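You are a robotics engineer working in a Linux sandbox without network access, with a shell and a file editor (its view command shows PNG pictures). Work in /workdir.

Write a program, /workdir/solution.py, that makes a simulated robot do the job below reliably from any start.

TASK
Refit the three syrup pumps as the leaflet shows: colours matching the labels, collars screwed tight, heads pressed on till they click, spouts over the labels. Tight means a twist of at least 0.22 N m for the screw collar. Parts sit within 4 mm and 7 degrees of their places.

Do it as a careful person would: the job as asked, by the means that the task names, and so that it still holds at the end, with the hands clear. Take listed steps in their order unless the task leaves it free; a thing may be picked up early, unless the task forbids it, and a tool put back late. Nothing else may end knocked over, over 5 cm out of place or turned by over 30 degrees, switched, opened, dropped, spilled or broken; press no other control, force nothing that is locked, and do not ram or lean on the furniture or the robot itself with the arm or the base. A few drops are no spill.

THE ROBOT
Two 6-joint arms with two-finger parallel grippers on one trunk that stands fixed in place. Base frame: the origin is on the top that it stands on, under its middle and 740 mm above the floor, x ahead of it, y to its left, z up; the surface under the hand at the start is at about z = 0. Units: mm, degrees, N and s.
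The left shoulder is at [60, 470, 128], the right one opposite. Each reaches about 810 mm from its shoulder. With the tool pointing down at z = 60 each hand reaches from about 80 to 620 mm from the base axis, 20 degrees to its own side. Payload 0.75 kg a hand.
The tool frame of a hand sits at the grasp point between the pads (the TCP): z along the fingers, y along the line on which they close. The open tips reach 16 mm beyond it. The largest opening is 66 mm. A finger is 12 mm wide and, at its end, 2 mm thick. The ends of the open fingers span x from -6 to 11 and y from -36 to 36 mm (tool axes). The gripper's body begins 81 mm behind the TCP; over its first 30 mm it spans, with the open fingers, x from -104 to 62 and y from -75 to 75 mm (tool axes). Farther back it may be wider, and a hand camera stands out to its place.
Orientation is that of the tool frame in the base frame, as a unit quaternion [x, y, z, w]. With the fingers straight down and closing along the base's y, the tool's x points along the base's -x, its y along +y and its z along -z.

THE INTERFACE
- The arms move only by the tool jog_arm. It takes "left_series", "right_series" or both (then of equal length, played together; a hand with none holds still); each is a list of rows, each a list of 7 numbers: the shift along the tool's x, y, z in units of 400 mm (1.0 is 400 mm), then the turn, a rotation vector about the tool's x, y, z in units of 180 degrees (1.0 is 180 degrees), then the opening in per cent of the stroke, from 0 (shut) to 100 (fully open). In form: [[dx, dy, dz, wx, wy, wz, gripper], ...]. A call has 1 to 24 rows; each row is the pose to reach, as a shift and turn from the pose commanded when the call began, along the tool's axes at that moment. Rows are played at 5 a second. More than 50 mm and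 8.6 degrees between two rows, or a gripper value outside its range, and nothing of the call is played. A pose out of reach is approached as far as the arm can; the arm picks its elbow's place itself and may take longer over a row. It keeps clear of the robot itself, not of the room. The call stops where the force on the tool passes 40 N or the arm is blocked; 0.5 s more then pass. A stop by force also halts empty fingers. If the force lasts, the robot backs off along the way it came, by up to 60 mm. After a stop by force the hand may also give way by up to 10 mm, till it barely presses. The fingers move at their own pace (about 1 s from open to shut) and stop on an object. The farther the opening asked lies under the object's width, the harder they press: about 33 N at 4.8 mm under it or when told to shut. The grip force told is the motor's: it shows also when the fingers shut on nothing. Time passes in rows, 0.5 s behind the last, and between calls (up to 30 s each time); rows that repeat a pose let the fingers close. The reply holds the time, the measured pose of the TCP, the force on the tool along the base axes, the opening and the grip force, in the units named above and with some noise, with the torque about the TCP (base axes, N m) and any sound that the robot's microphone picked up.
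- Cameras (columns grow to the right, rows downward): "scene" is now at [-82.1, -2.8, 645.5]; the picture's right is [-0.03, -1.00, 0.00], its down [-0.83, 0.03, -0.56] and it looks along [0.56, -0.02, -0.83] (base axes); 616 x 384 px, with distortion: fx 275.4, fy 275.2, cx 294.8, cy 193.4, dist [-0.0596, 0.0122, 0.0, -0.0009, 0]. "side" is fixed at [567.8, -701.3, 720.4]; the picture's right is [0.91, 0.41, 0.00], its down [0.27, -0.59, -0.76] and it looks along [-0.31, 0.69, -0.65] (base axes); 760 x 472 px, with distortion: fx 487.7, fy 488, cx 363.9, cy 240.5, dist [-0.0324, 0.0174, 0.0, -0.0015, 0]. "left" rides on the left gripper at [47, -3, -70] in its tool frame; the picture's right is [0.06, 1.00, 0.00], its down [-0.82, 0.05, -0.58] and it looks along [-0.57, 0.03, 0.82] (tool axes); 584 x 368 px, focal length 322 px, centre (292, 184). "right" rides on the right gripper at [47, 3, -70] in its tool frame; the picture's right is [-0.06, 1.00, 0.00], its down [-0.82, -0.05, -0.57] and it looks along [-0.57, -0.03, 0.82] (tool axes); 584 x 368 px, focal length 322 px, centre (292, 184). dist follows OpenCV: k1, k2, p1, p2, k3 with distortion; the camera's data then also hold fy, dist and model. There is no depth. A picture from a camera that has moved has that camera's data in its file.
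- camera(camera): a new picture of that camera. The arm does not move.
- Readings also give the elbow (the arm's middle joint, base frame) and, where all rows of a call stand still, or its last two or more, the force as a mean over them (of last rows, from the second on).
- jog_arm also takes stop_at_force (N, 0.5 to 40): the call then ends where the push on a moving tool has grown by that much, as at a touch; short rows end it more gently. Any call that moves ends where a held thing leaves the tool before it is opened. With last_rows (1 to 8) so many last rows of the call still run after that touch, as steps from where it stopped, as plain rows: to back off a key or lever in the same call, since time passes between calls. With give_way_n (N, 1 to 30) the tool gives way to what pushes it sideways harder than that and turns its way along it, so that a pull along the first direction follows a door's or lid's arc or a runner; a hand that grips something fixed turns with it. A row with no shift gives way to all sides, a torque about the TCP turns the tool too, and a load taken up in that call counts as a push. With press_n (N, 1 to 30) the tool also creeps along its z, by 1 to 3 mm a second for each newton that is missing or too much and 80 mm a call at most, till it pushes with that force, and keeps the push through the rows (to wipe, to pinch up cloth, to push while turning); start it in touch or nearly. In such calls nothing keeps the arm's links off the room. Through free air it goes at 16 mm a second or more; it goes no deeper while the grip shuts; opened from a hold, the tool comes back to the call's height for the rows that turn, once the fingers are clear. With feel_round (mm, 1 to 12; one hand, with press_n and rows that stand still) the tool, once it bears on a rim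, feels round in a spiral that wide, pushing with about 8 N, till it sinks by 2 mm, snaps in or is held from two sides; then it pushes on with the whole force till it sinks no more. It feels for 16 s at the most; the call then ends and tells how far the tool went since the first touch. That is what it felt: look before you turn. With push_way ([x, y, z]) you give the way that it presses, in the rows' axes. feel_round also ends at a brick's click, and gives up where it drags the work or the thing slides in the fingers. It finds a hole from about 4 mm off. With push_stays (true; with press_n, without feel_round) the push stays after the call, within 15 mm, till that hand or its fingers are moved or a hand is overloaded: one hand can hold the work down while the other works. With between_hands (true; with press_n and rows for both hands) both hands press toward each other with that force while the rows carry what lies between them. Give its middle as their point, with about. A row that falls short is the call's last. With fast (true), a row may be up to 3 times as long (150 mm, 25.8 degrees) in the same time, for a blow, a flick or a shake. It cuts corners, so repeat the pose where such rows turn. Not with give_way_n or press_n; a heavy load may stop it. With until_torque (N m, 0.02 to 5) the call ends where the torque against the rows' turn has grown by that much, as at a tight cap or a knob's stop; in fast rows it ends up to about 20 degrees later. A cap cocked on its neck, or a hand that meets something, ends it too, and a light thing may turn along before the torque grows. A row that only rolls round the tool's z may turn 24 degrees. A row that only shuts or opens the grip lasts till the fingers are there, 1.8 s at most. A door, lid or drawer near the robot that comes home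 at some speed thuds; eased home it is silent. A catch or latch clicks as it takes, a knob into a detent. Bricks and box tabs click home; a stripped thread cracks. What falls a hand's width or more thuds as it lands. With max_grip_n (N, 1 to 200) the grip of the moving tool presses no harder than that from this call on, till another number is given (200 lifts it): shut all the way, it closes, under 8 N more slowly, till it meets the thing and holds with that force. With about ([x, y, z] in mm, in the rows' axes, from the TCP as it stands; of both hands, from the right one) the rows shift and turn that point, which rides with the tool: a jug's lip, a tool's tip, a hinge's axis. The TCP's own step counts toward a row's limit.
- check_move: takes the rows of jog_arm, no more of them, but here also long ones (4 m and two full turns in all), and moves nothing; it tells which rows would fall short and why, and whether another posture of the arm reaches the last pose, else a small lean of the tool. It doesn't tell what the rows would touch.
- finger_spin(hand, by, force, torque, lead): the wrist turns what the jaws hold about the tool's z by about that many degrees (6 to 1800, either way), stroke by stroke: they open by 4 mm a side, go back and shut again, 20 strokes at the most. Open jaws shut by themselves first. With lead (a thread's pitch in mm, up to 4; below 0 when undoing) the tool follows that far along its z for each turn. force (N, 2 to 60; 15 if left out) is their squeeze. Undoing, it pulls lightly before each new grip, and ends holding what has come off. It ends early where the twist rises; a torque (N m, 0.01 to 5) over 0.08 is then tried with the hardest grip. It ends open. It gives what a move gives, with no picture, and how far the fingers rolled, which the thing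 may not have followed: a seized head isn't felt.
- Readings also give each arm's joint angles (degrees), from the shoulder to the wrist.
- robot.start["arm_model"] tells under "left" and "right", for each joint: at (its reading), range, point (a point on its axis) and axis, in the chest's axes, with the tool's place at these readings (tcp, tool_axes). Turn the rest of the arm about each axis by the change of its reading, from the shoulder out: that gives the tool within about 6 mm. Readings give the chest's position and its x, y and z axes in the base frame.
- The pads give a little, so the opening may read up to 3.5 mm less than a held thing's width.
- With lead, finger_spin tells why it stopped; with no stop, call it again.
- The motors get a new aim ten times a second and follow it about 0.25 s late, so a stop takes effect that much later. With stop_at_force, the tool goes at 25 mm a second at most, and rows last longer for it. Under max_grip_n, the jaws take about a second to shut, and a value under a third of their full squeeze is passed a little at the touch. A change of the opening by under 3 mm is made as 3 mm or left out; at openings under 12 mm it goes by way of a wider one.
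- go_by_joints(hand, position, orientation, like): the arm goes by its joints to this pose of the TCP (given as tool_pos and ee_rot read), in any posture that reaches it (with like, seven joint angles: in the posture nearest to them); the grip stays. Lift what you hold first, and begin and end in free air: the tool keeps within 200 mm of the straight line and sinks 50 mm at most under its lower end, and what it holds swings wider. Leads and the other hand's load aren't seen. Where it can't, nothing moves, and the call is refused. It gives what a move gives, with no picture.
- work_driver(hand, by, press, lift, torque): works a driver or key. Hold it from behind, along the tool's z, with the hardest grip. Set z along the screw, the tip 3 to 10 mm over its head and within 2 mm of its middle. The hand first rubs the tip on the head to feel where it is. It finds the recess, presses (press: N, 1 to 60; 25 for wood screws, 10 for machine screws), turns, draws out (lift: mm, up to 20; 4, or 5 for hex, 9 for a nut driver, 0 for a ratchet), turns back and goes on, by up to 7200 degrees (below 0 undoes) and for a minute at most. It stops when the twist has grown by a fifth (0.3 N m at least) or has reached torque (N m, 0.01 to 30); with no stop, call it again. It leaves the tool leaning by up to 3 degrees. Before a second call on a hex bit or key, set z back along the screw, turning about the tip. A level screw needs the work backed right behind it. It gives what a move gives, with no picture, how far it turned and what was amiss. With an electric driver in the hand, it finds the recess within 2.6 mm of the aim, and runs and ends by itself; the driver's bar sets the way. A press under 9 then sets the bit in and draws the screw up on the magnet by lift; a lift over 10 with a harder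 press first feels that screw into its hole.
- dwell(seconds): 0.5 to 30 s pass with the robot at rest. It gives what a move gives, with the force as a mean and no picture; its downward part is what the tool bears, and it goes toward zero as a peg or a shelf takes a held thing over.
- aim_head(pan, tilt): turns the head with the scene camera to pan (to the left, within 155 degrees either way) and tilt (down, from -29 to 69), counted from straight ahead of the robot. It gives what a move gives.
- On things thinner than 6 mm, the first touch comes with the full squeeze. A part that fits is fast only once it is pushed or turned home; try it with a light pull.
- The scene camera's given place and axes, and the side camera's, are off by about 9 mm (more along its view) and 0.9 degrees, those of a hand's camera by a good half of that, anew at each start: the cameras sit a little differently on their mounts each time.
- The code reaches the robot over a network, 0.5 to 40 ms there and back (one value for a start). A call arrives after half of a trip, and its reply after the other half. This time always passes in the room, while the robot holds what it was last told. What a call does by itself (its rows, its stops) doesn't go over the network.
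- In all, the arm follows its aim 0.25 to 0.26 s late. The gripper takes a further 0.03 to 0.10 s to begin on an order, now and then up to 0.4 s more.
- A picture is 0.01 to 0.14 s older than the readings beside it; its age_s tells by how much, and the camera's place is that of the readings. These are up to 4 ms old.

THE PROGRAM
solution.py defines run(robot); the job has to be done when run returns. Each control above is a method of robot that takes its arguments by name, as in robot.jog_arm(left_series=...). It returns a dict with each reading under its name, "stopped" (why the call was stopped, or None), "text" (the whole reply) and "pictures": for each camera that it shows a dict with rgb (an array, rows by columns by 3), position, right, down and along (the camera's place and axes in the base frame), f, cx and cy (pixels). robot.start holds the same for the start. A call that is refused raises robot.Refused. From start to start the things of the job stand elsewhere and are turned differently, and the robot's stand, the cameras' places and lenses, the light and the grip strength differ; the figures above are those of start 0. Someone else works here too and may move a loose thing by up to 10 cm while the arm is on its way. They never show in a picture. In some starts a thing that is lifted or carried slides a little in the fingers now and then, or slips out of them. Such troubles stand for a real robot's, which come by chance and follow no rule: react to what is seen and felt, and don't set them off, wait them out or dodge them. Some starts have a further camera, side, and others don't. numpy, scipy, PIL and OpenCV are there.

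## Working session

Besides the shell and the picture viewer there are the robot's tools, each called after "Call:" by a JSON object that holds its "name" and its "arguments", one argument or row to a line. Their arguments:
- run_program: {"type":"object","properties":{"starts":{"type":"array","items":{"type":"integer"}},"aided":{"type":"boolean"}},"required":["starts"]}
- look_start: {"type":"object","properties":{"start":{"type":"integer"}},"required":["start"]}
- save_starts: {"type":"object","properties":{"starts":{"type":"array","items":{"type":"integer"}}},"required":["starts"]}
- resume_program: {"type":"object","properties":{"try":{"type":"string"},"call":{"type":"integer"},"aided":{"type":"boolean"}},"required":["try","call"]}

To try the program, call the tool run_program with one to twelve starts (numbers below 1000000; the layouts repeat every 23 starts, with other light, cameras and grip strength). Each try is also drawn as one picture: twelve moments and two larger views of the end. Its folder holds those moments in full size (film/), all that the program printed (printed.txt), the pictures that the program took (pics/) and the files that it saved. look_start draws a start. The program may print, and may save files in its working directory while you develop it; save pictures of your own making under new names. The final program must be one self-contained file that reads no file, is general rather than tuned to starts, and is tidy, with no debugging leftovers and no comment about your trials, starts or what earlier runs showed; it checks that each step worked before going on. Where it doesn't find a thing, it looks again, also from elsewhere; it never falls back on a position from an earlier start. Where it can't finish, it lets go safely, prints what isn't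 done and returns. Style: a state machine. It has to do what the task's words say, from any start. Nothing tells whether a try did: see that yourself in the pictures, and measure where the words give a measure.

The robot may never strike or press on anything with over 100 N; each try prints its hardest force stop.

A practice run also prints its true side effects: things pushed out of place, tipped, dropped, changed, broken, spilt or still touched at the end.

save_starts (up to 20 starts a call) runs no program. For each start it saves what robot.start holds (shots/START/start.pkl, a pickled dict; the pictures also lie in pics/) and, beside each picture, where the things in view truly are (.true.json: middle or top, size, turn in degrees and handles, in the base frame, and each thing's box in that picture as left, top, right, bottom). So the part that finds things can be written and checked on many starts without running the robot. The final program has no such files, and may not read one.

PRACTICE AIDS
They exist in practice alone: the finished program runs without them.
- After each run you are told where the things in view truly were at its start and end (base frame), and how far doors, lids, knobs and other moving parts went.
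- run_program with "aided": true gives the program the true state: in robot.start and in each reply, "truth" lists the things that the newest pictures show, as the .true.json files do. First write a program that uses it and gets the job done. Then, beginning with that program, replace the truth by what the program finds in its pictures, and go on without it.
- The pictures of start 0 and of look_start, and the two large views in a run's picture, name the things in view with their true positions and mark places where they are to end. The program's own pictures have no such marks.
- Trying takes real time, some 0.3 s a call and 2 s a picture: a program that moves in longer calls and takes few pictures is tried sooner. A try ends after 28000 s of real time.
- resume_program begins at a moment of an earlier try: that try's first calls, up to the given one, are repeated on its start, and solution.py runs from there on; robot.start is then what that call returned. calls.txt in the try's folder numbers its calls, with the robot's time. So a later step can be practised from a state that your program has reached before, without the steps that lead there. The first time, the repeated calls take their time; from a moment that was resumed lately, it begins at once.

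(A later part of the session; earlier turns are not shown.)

```bash
cd /workdir && ls && wc -l src/*.py && cat src/50_machine.py
```

```text
build.sh
dev
old
pics
runs
shots
solution.py
src
start0
   145 src/10_kin.py
   262 src/12_vision.py
   230 src/14_shapes.py
    79 src/16_calib.py
    76 src/18_room.py
   198 src/20_arm.py
   255 src/30_cell.py
   303 src/34_stock.py
   172 src/40_plan.py
   542 src/50_machine.py
  2262 total


# ---------------------------------------------------------------- the job

JOBS = [(kind[colour] if isinstance(kind, dict) else kind, colour)
        for kind in (BARREL, SPRING, PLUNGERS, COLLAR, HEADS) for colour in COLOURS]
SETBACKS = 10       # as many are put up with for one part
NUDGES = 1.6 * np.array([(0, 0), (0, 0), (-1, 0), (1, 0), (0, 1), (0, -1), (-2, 0), (2, 0)])
TIGHT = 0.36        # as read: the twist that is asked for, the wrist's friction, and a margin
THREAD_PITCH = 3.0
WRIST_RANGE = 163.0


class Refit:
    """The state machine. Each state does and checks one thing, and returns the next state."""

    def __init__(self, robot):
        self.troubles = (Setback, robot.Refused, ValueError, cv2.error)
        self.cell = Cell(robot)
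        self.stock = Stock(self.cell)
        self.jobs = list(JOBS)
        self.ready = False
        self.arm = self.cell.arms[0]
        self.thing = self.grasp = self.taking = self.spot = self.spin = self.seen = None
        self.begin_job()

    def begin_job(self):
        self.setbacks = self.refusals = self.tries = 0
        self.aside = np.zeros(3)
        self.on_pump = self.fast = False
        self.stock.mirages = []
        for arm in self.cell.arms:
            arm.shunned = []

    def run(self, state):
        while state:
            try:
                enter(self, state)
                state = state()
            except self.troubles as setback:
                print(f"{state.__name__}: {setback}")
                self.setbacks += 1
                state = self.recover if self.setbacks < SETBACKS else self.give_up

    @property
    def kind(self):
        return self.jobs[0][0]

    @property
    def colour(self):
        return self.jobs[0][1]

    def berth(self):
        kind = self.kind
        pose = Pose(self.aside) * self.cell.seat(self.colour, kind.release)
        return Berth(pose, kind.entry - kind.release, (self.colour,))

    # States

    def prepare(self):
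        self.cell.find_station()
        for arm in self.cell.arms:
            self.arm = arm
            self.cell.calibrate(arm)
        self.cell.anchor()
        self.ready = True
        return self.choose

    def choose(self):
        """Pick a part and a grasp for the next job."""
        if not self.jobs:
            return self.finish
        if not self.stock.of(self.kind):
            return self.search
        cost, self.grasp, self.spot, self.thing = plan(self.cell, self.stock.of(self.kind), self.berth())
        if cost == np.inf:
            self.stock.drop(self.thing)
            raise Setback(f"no grasp for the {self.kind.name}")
        self.arm = self.grasp.arm
        note("plan", self.kind.name, self.colour, self.thing.pose.at, cost, self.arm.side, self.grasp.grip.frame.at,
             self.grasp.tool.axes[:, 2], self.spot and self.spot.pose.at)
        return self.approach

    def search(self):
        """Look until a part of the job's kind is found, whether it stands or has fallen."""
        stock, kind = self.stock, self.kind
        around = stock.fallen.get(kind, self.thing.pose.at if self.thing else self.cell.station.at)
        for view in stock.views(kind, around):
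            stock.take_in(view)
            if stock.of(kind) or view.arm and any(stock.inspect(kind, place) for place in stock.hints(view, kind)[:2]):
                return self.choose
        self.setbacks += SETBACKS // 2
        raise Setback(f"no {kind.name} is to be seen")

    def approach(self):
        """Go near the part, see where exactly it is, and bring the open fingers round it."""
        arm, thing, stock = self.arm, self.thing, self.stock
        arm.opening = self.grasp.opening
        self.cell.go(arm, backed(thing.pose * self.grasp.tool, APPROACH))
        view = arm.look()
        if thing.holder and not stock.track_holder(view, thing.holder):
            stock.empty(thing.holder)
            raise Setback(f"the {thing.holder.name} has been moved")
        pose = thing.sighted(view)
        if not pose:
            stock.drop(thing)
            stock.mirages.append(thing.middle())
            raise Setback(f"the {self.kind.name} isn't where it was")
        turn, thing.pose = norm(thing.pose.twist_to(pose)[3:]), pose
        stock.add(thing)
        if turn > rad(25) or pick_cost(self.cell, self.grasp, thing) == np.inf:
            raise Setback(f"the {self.kind.name} needs another grasp")
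        self.close_in(self.grasp, thing, view)
        return self.pick

    def pick(self):
        """Grip the part and lift it clear."""
        arm, thing = self.arm, self.thing
        self.stock.drop(thing)
        self.take_hold(self.grasp, thing)
        tool = arm.pose()
        if thing.holder is STAND and self.setbacks < 4:
            arm.glide(raised(tool, 45), 6)
            view = arm.look()
            view.hide(view.tool(arm.load))
            if not self.stock.track_holder(view, STAND, 4):
                arm.probe(tool, 10)
                arm.let_go()
                self.stock.add(thing)
                raise Setback("the stand has come up with the barrel")
        arm.glide(raised(tool, thing.lift), 8)
        self.need_hold()
        return self.onward()

    def present(self):
        """Hold the part out to the other hand."""
        arm = self.arm
        _, self.taking, pose = plan_meeting(self.cell, self.grasp, placings(self.cell, self.kind, self.berth()))
        if not pose:
            self.refusals += 2
            raise Setback(f"the {self.kind.name} can't be handed over in this grasp")
        note("meeting", pose.at, self.taking.tool.axes[:, 2], hands_gap(self.grasp, self.taking))
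        self.cell.go(arm, pose * self.grasp.tool)
        self.need_hold()
        self.see_held(arm.look())
        if hands_gap(self.grasp, self.taking) < 1:
            raise Setback(f"the {self.kind.name} has slid in the fingers")
        return self.take_over

    def take_over(self):
        """Grip the part with the other hand, and let go with the first."""
        giver, taker = self.arm, self.taking.arm
        thing = Thing(self.kind, giver.pose() * giver.held, astray=True)
        taker.opening = self.taking.opening
        self.cell.go(taker, backed(thing.pose * self.taking.tool, APPROACH), alone=False)
        view = self.look(taker)
        thing.pose = thing.sighted(view, view.pose.axes.T[:2]) or thing.pose
        try:
            self.close_in(self.taking, thing, view)
            self.take_hold(self.taking, thing)
            self.arm, self.grasp = taker, self.taking
        finally:
            idle = self.cell.other(self.arm)
            idle.let_go()
            idle.glide(backed(idle.pose(), APPROACH), 6)
        return self.carry

    def set_down(self):
        """Put the part down on the table, to be picked up afresh."""
        arm, spot = self.arm, self.spot
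        pose = spun(spot.pose, self.easiest_spin(spot))
        self.cell.go(arm, raised(pose * self.grasp.tool, 25))
        self.need_hold()
        self.see_held(arm.look())
        arm.land(raised(pose * self.grasp.tool, 10))
        arm.probe(raised(pose * self.grasp.tool, -2), 10)
        arm.let_go()
        self.stock.add(Thing(self.kind, pose, astray=spot.astray))
        arm.glide(backed(arm.pose(), APPROACH))
        return self.choose

    def carry(self):
        """Bring the part beside its pump, and see from there how the station stands."""
        arm = self.arm
        self.spin = self.easiest_spin(self.berth())
        self.cell.go(arm, self.lookout())
        self.need_hold()
        view = arm.look()
        self.see_held(view)
        self.need_station(view)
        self.see_mouth(view)
        return self.insert

    def insert(self):
        """Lower the part into its berth; where it catches, lift it and try a little aside."""
        arm, lead_in = self.arm, self.berth().lead_in
        self.cell.go(arm, raised(self.letting_go(), lead_in + HOVER))
        for attempt, nudge in enumerate(NUDGES):
            self.need_hold()
            view = arm.look()
            if not self.see_held(view) and attempt:
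                self.refusals += 2
                raise Setback(f"the {self.kind.name} has been pushed askew in the fingers")
            self.see_mouth(view)
            tool = self.letting_go()
            tool.at += unit(tool.axes[:, :2].T * [1, 1, 0]).T @ nudge
            arm.land(raised(tool, lead_in + 4), arm.held.at)
            note("mouth", (arm.pose() * arm.held).at - self.berth().pose.at - lead_in * UP, self.aside)
            if self.press_on(tool) if self.kind.shape.spout else self.lower(tool, lead_in):
                return self.release
            arm.glide(raised(tool, lead_in + HOVER), 6)
        self.refusals += 1
        raise Setback(f"the {self.kind.name} doesn't go in")

    def release(self):
        arm, self.on_pump = self.arm, True
        arm.let_go()
        arm.glide(backed(arm.pose(), APPROACH))
        return self.check

    def check(self):
        """Look at the pump: is the part on it, and how does it sit?"""
        kind, arm, views = self.kind, self.arm, []
        top = self.cell.seat(self.colour, kind.seat)(kind.shape.skin[-8:])
        self.seen = arm.outlook().showing(arm.pose().inverse()(top)).mean() > 0.7 and self.on_the_pump(arm.look())
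        for distance in (130, 160, 130):
            view = not self.seen and self.cell.look_at(top, distance, 35, views, (-10, -5) if kind is SPRING else (0, 20))
            if view:
                self.arm, self.seen = view.arm, self.on_the_pump(view)
                views.append(view)
        if not self.seen:
            self.stock.fallen.setdefault(kind, top[0])
            self.on_pump = self.fast = False
            raise Setback(f"the {kind.name} isn't on the {self.colour} pump")
        seat = self.cell.seat(self.colour, kind.seat)
        note("sits", seat.twist_to(self.seen) * [1, 1, 1, 57.3, 57.3, 57.3])
        if kind is COLLAR and not self.fast:
            return self.screw
        if kind is COLLAR and self.seen.at[2] > seat.at[2] + 5.5:
            self.fast = False
            raise Setback("the collar has got tight before it is down")
        if kind.shape.spout and (not self.fast or norm(self.seen.at - seat.at) > 3.5 or self.seen.axes[2, 2] < np.cos(rad(7))):
            return self.press_top
        if kind.shape.spout and abs(seat.twist_to(self.seen)[5]) > rad(4):
            return self.turn_spout
        self.cell.fitted[self.colour].append(kind)
        self.cell.set_station(self.cell.station)
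        self.jobs.pop(0)
        self.begin_job()
        return self.choose

    def screw(self):
        """Run the collar down, stroke by stroke, and tighten it."""
        cell, opening = self.cell, 58.0
        _, arm = best_of(cell.arms, lambda arm: summed(
            cell.unease(arm, self.on_axis(arm, height, roll), opening, (self.colour,))
            for height in (120, 200) for roll in range(-150, 151, 60)))
        if not arm:
            raise Setback("neither arm stands upright over the collar")
        self.arm, arm.opening = arm, opening
        cell.go(arm, self.on_axis(arm, 200, -WRIST_RANGE))
        self.need_station(arm.look())
        turned_by = 0.0
        while turned_by < 2000:
            arm.glide(self.on_axis(arm, 124, -WRIST_RANGE)) if turned_by == 0 else None
            arm.land(self.on_axis(arm, 120, -WRIST_RANGE), PAD * UP, 1.2)
            if not arm.close_on(COLLAR.other_grips[0].width):
                raise Setback("the fingers don't hold the collar")
            note("stroke", turned_by, arm.gap, arm.pose()(PAD * UP) - cell.seat(self.colour, 0).at, arm.force)
            start = arm.rolled()
            while arm.rolled() < WRIST_RANGE - 12 and not self.fast:
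                before, by = arm.rolled(), min(WRIST_RANGE - arm.rolled(), 170)
                arm.roll(by, by / 360 * THREAD_PITCH, until_torque=0.12)
                note("turned", arm.rolled(), arm.force, arm.twist, arm.stopped)
                self.fast = bool(arm.stopped) and self.tighten()
                if arm.rolled() < before + 3:
                    break
            turned_by += max(arm.rolled() - start, 100)
            arm.grip(opening if self.fast else 52)
            if self.fast:
                arm.glide(raised(arm.pose(), 80))
                return self.check
            arm.roll(-WRIST_RANGE - arm.rolled(), step=23)
        raise Setback("the collar doesn't get tight")

    def turn_spout(self):
        """Grip the head on its pump, and turn its spout toward the label."""
        seat = self.cell.seat(self.colour, self.kind.seat)
        off = bearing(seat.axes.T @ self.seen.axes[:, 0])
        thing = Thing(self.kind, Pose(self.seen.at, seat.axes @ rot_z(off)))
        berth = Berth(spun(thing.pose, -np.clip(off, -rad(45), rad(45))), 0, (self.colour,))
        _, grasp = plan_move(self.cell, thing, placings(self.cell, self.kind, berth))
        self.tries += 1
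        if not grasp or self.tries > SETBACKS:
            raise Setback("the spout can't be turned over the label")
        self.arm = arm = grasp.arm
        arm.opening = grasp.opening
        self.cell.go(arm, backed(thing.pose * grasp.tool, APPROACH))
        arm.land(thing.pose * grasp.tool)
        if not arm.close_on(grasp.grip.width):
            raise Setback("the fingers don't hold the head")
        arm.glide(berth.pose * thing.pose.inverse() * arm.pose(), 2)
        arm.let_go()
        arm.glide(backed(arm.pose(), APPROACH))
        return self.check

    def press_top(self):
        """Press the head on with the shut fingertips."""
        tip, top = PAD + 5 * UP, self.seen(self.kind.shape.height * UP)
        _, choice = best_of([(arm, Pose(top - axes @ tip, axes)) for arm in self.cell.arms
                             for axes in (tool_down(yaw) for yaw in TURNS)], lambda choice: summed(
            self.cell.unease(choice[0], raised(choice[1], height), 0, (self.colour,)) for height in (0, APPROACH)))
        if not choice:
            raise Setback("neither arm stands upright over the head")
        self.arm, tool = choice
        arm = self.arm
        arm.opening = 0.0
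        self.cell.go(arm, raised(tool, 25))
        arm.land(raised(tool, 6), tip)
        arm.probe(raised(tool, -5), 6)
        clicked = any(arm.press(tip, force) for force in (18, 25, 32))
        self.fast |= clicked
        arm.opening = self.kind.grip.width + SPREAD
        arm.glide(raised(tool, 30))
        if not clicked:
            raise Setback("the head doesn't click")
        return self.check

    def recover(self):
        """Get clear, and go on from what is true now."""
        arm = self.arm
        arm.grip(arm.opening)
        if arm.held and arm.holds():
            self.cell.withdraw(arm)
            if self.refusals >= 2:
                self.spot, self.refusals = self.way_out(), 0
            return self.onward()
        if arm.held:
            self.stock.fallen[self.kind] = arm.pose().at
            self.on_pump = norm((arm.pose().at - self.cell.seat(self.colour, 0).at)[:2]) < 60
        arm.let_go()
        self.cell.withdraw(arm)
        return self.check if self.on_pump else self.choose if self.ready else self.prepare

    def give_up(self):
        """Set down what is in the hand, and stop."""
        arm = self.arm
        try:
            if arm.held and arm.holds():
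                self.cell.withdraw(arm)
                self.spot = self.way_out()
                self.set_down()
        except self.troubles as setback:
            print(f"give_up: {setback}")
        return self.finish

    def finish(self):
        for arm in (self.arm, self.cell.other(self.arm)):
            try:
                arm.let_go()
                self.cell.withdraw(arm)
                self.cell.park(arm)
            except self.troubles as setback:
                print(f"finish: {setback}")
        print("Not done: " + ", ".join(f"{kind.name} ({colour} pump)" for kind, colour in self.jobs)
              if self.jobs else "All three pumps are refitted.")

    # What the states share

    def onward(self):
        """The state that goes on with a held part."""
        return self.set_down if self.spot else self.carry if self.grasp.grip is self.kind.grip else self.present

    def way_out(self):
        """A spot on which the held part can be set down."""
        _, spot = open_spot(self.cell, self.grasp, Thing(self.kind, self.arm.pose() * self.arm.held, astray=True))
        if not spot:
            raise Setback(f"there is no room to set the {self.kind.name} down")
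        return spot

    def easiest_spin(self, berth):
        """How far to spin the held part in a berth for the arm to reach there most easily."""
        _, spin = best_of([0.0] if self.kind.shape.spout or berth.astray else TURNS, lambda spin: place_cost(
            self.cell, self.grasp, berth, spun(berth.pose, spin) * self.grasp.tool))
        if spin is None:
            self.refusals += 2
            raise Setback(f"the {self.kind.name} can't be brought to its place in this grasp")
        return spin

    def look(self, arm):
        """A hand's view, past the other hand's fingers."""
        view, other = arm.look(), self.cell.other(arm)
        hide_fingers(view, other.pose(), other.gap)
        return view

    def close_in(self, grasp, thing, view):
        """Look at a part once more from nearer by, and bring the open fingers round it."""
        arm = grasp.arm
        arm.glide(backed(thing.pose * grasp.tool, 15))
        nearer = self.look(arm)
        fit = thing.fit([nearer], thing.pose)
        note("second", fit.quality, thing.pose.twist_to(fit.pose) * [1, 1, 1, 57.3, 57.3, 57.3])
        if fit.quality < 0.25:
            raise Setback(f"the {self.kind.name} has moved")
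        thing.pose = thing.fit([view, nearer], fit.pose, (3, 2)).pose
        arm.land(backed(thing.pose * grasp.tool, 6 * thing.astray), tolerance=1.6)
        if thing.astray:
            arm.probe(thing.pose * grasp.tool, 8)

    def take_hold(self, grasp, thing):
        """Shut the fingers on a part, which centres it between them."""
        arm = grasp.arm
        if not arm.close_on(grasp.grip.width):
            raise Setback(f"the fingers haven't caught the {self.kind.name}")
        note("gripped", arm.gap, arm.force)
        self.refusals = 0
        held = arm.pose().inverse() * thing.pose
        self.hold(grasp, Pose([0, -held(grasp.grip.frame.at)[1], 0]) * held)

    def hold(self, grasp, pose):
        grasp.arm.hold(self.kind, pose)
        grasp.tool = pose.inverse()

    def need_hold(self):
        if not self.arm.holds():
            raise Setback(f"the {self.kind.name} isn't between the fingers")

    def need_station(self, view):
        if not self.cell.track_station(view):
            self.cell.find_station()
            raise Setback("the station has been moved")

    def letting_go(self):
        """The tool pose at which the held part is in its berth."""
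        return spun(self.berth().pose, self.spin) * self.grasp.tool

    def lookout(self):
        """A tool pose beside the berth, from which the camera sees the pump's disc past the held part."""
        arm, outlook = self.arm, self.arm.outlook()
        hover = raised(self.letting_go(), self.berth().lead_in + HOVER + 5)
        disc = self.cell.seat(self.colour, STATION_TOP)(circle_edge(0 * UP, DISC_RADIUS + 4, 24)[:, 0])
        side = unit(hover.axes[:, 1] * [1, 1, 0])
        ways = np.array([np.cross(side, UP), side, UP])
        shifts = np.array(list(itertools.product((-90, -60, -30, 0, 30, 60, 90), (-60, -40, 40, 60), (0, 25, 50)))) @ ways
        _, tool = best_of([Pose(hover.at + shift, hover.axes) for shift in shifts], lambda tool: (
            10 * (1 - outlook.showing(tool.inverse()(disc)).mean()) + norm(tool.at - hover.at) / 50
            + 0.3 * self.cell.unease(arm, tool, arm.gap, least=12, loaded=True)))
        return tool or hover

    def lower(self, tool, lead_in):
        """Feel the way past the entry, and then on to the berth; tells whether the part got there."""
        arm = self.arm
        stages = [(lead_in - 7, 4.2)] * int(lead_in > 10 and self.kind is not COLLAR) + [(-2, np.clip(0.6 * lead_in, 5.5, 16))]
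        for height, slack in stages:
            arm.probe(raised(tool, height), 10)
            self.need_hold()
            note("in", height, (arm.pose() * arm.held).at - self.berth().pose.at, arm.force, arm.stopped and "STOP")
            if (arm.pose() * arm.held).at[2] > self.berth().pose.at[2] + height + slack:
                return False
        return True

    def press_on(self, tool):
        """Set the head on its plunger and press; tells whether it clicked."""
        arm = self.arm
        arm.probe(raised(tool, -4), 10)
        note("in", (arm.pose() * arm.held).at - self.berth().pose.at, arm.force, arm.stopped and "STOP")
        if norm((arm.pose() * arm.held).at[:2] - (tool * arm.held).at[:2]) > 2.7:
            return False
        for force in (15, 20):
            self.need_hold()
            self.fast = arm.press(PAD, force)
            note("pressed", force, self.fast, (arm.pose() * arm.held).at - self.berth().pose.at, arm.gap)
            if self.fast:
                arm.press(PAD, 10)
                break
        return self.fast

    def see_held(self, view):
        """Correct the held part's pose, should it have slid in the fingers, and hide it; tells whether it was made out."""
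        arm = self.arm
        score, fit = in_hand(view, self.kind, self.grasp.grip, view.tool * arm.held)
        twist = (view.tool * arm.held).twist_to(fit.pose)
        note("held", score, fit.quality, twist[:3] @ view.tool.axes, deg(twist[3:] @ view.tool.axes))
        if score > 0.3:
            self.hold(self.grasp, view.tool.inverse() * fit.pose)
        view.hide(view.tool(arm.load))
        return score > 0.3

    def see_mouth(self, view):
        """Find how far aside of its place that stands which the part has to go into or onto."""
        guide = {BARREL: NECK, HEADS[self.colour]: PLUNGERS[self.colour]}.get(self.kind, BARREL)
        seat = self.cell.seat(self.colour, guide.seat)
        score, pose = scan(view, guide.seated, [seat], grid(3, 0.5), by_grain)
        fit = Fit([view], guide.seated, pose, freedom((1, 1, 0.3), 0), (3, 2, 2))
        note("guide", score, fit.count, fit.quality, fit.pose.at - seat.at)
        if score > 0.4 and fit.count > 35:
            self.aside = (fit.pose.at - seat.at) * [1, 1, 0]

    def on_the_pump(self, view):
        """The pose of the job's part on its pump, or None if the view doesn't show it there."""
        self.cell.track_station(view)
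        kind, seat = self.kind, self.cell.seat(self.colour, self.kind.seat)
        if kind.shape.spout:
            return head_on_plunger(view, kind, seat)
        shifts = np.array(list(itertools.product((-1, 0, 1), (-1, 0, 1), np.arange(-3, 20, 0.7))))
        mouth, barrel = scan(view, BARREL_TOP, [self.cell.seat(self.colour, BARREL.seat)], shifts[shifts[:, 2] < 6], by_grain)
        slant = deg(np.arccos(unit(view.pose.at - barrel(BARREL.shape.height * UP))[2]))
        note("mouth seen", mouth, slant)
        if kind is BARREL:
            return barrel if slant > 15 and mouth > 0.5 else None
        if kind is SPRING:
            note("coils", coil_in_barrel(view, barrel))
            return seat if slant < 27 and coil_in_barrel(view, barrel) > 0.48 else None
        score, pose = scan(view, kind.seated, [seat], shifts, by_grain)
        note("on pump", score)
        return pose if score > (max(mouth, 0.25) if kind is COLLAR else 0.42) else None

    def on_axis(self, arm, height, roll):
        """The tool upright on the pump's axis, with its pads at a height and its wrist rolled by some degrees."""
        tool = Pose(self.cell.seat(self.colour, height + PAD[2]).at, tool_down(0))
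        q = arm.kin.inverse(arm.calibration.base.inverse() * tool)
        return tool if q is None else spun(tool, rad(roll) - (q - arm.calibration.offsets)[5] * arm.kin.signs[5])

    def tighten(self):
        """Creep on from a rise of the twist; tells whether it has come to be tight."""
        arm, firm = self.arm, 0
        for step in range(16):
            if arm.rolled() > WRIST_RANGE + 6:
                break
            arm.roll(0.2 if firm else 0.8 if arm.twist > 0.2 else 1.5)
            note("creep", arm.rolled(), arm.twist)
            firm = firm + 1 if arm.twist > TIGHT else 0
            if firm == 2:
                return True
            if step >= 4 and arm.twist < 0.12:
                break
        return False


def run(robot):
    refit = Refit(robot)
    refit.run(refit.prepare)
```

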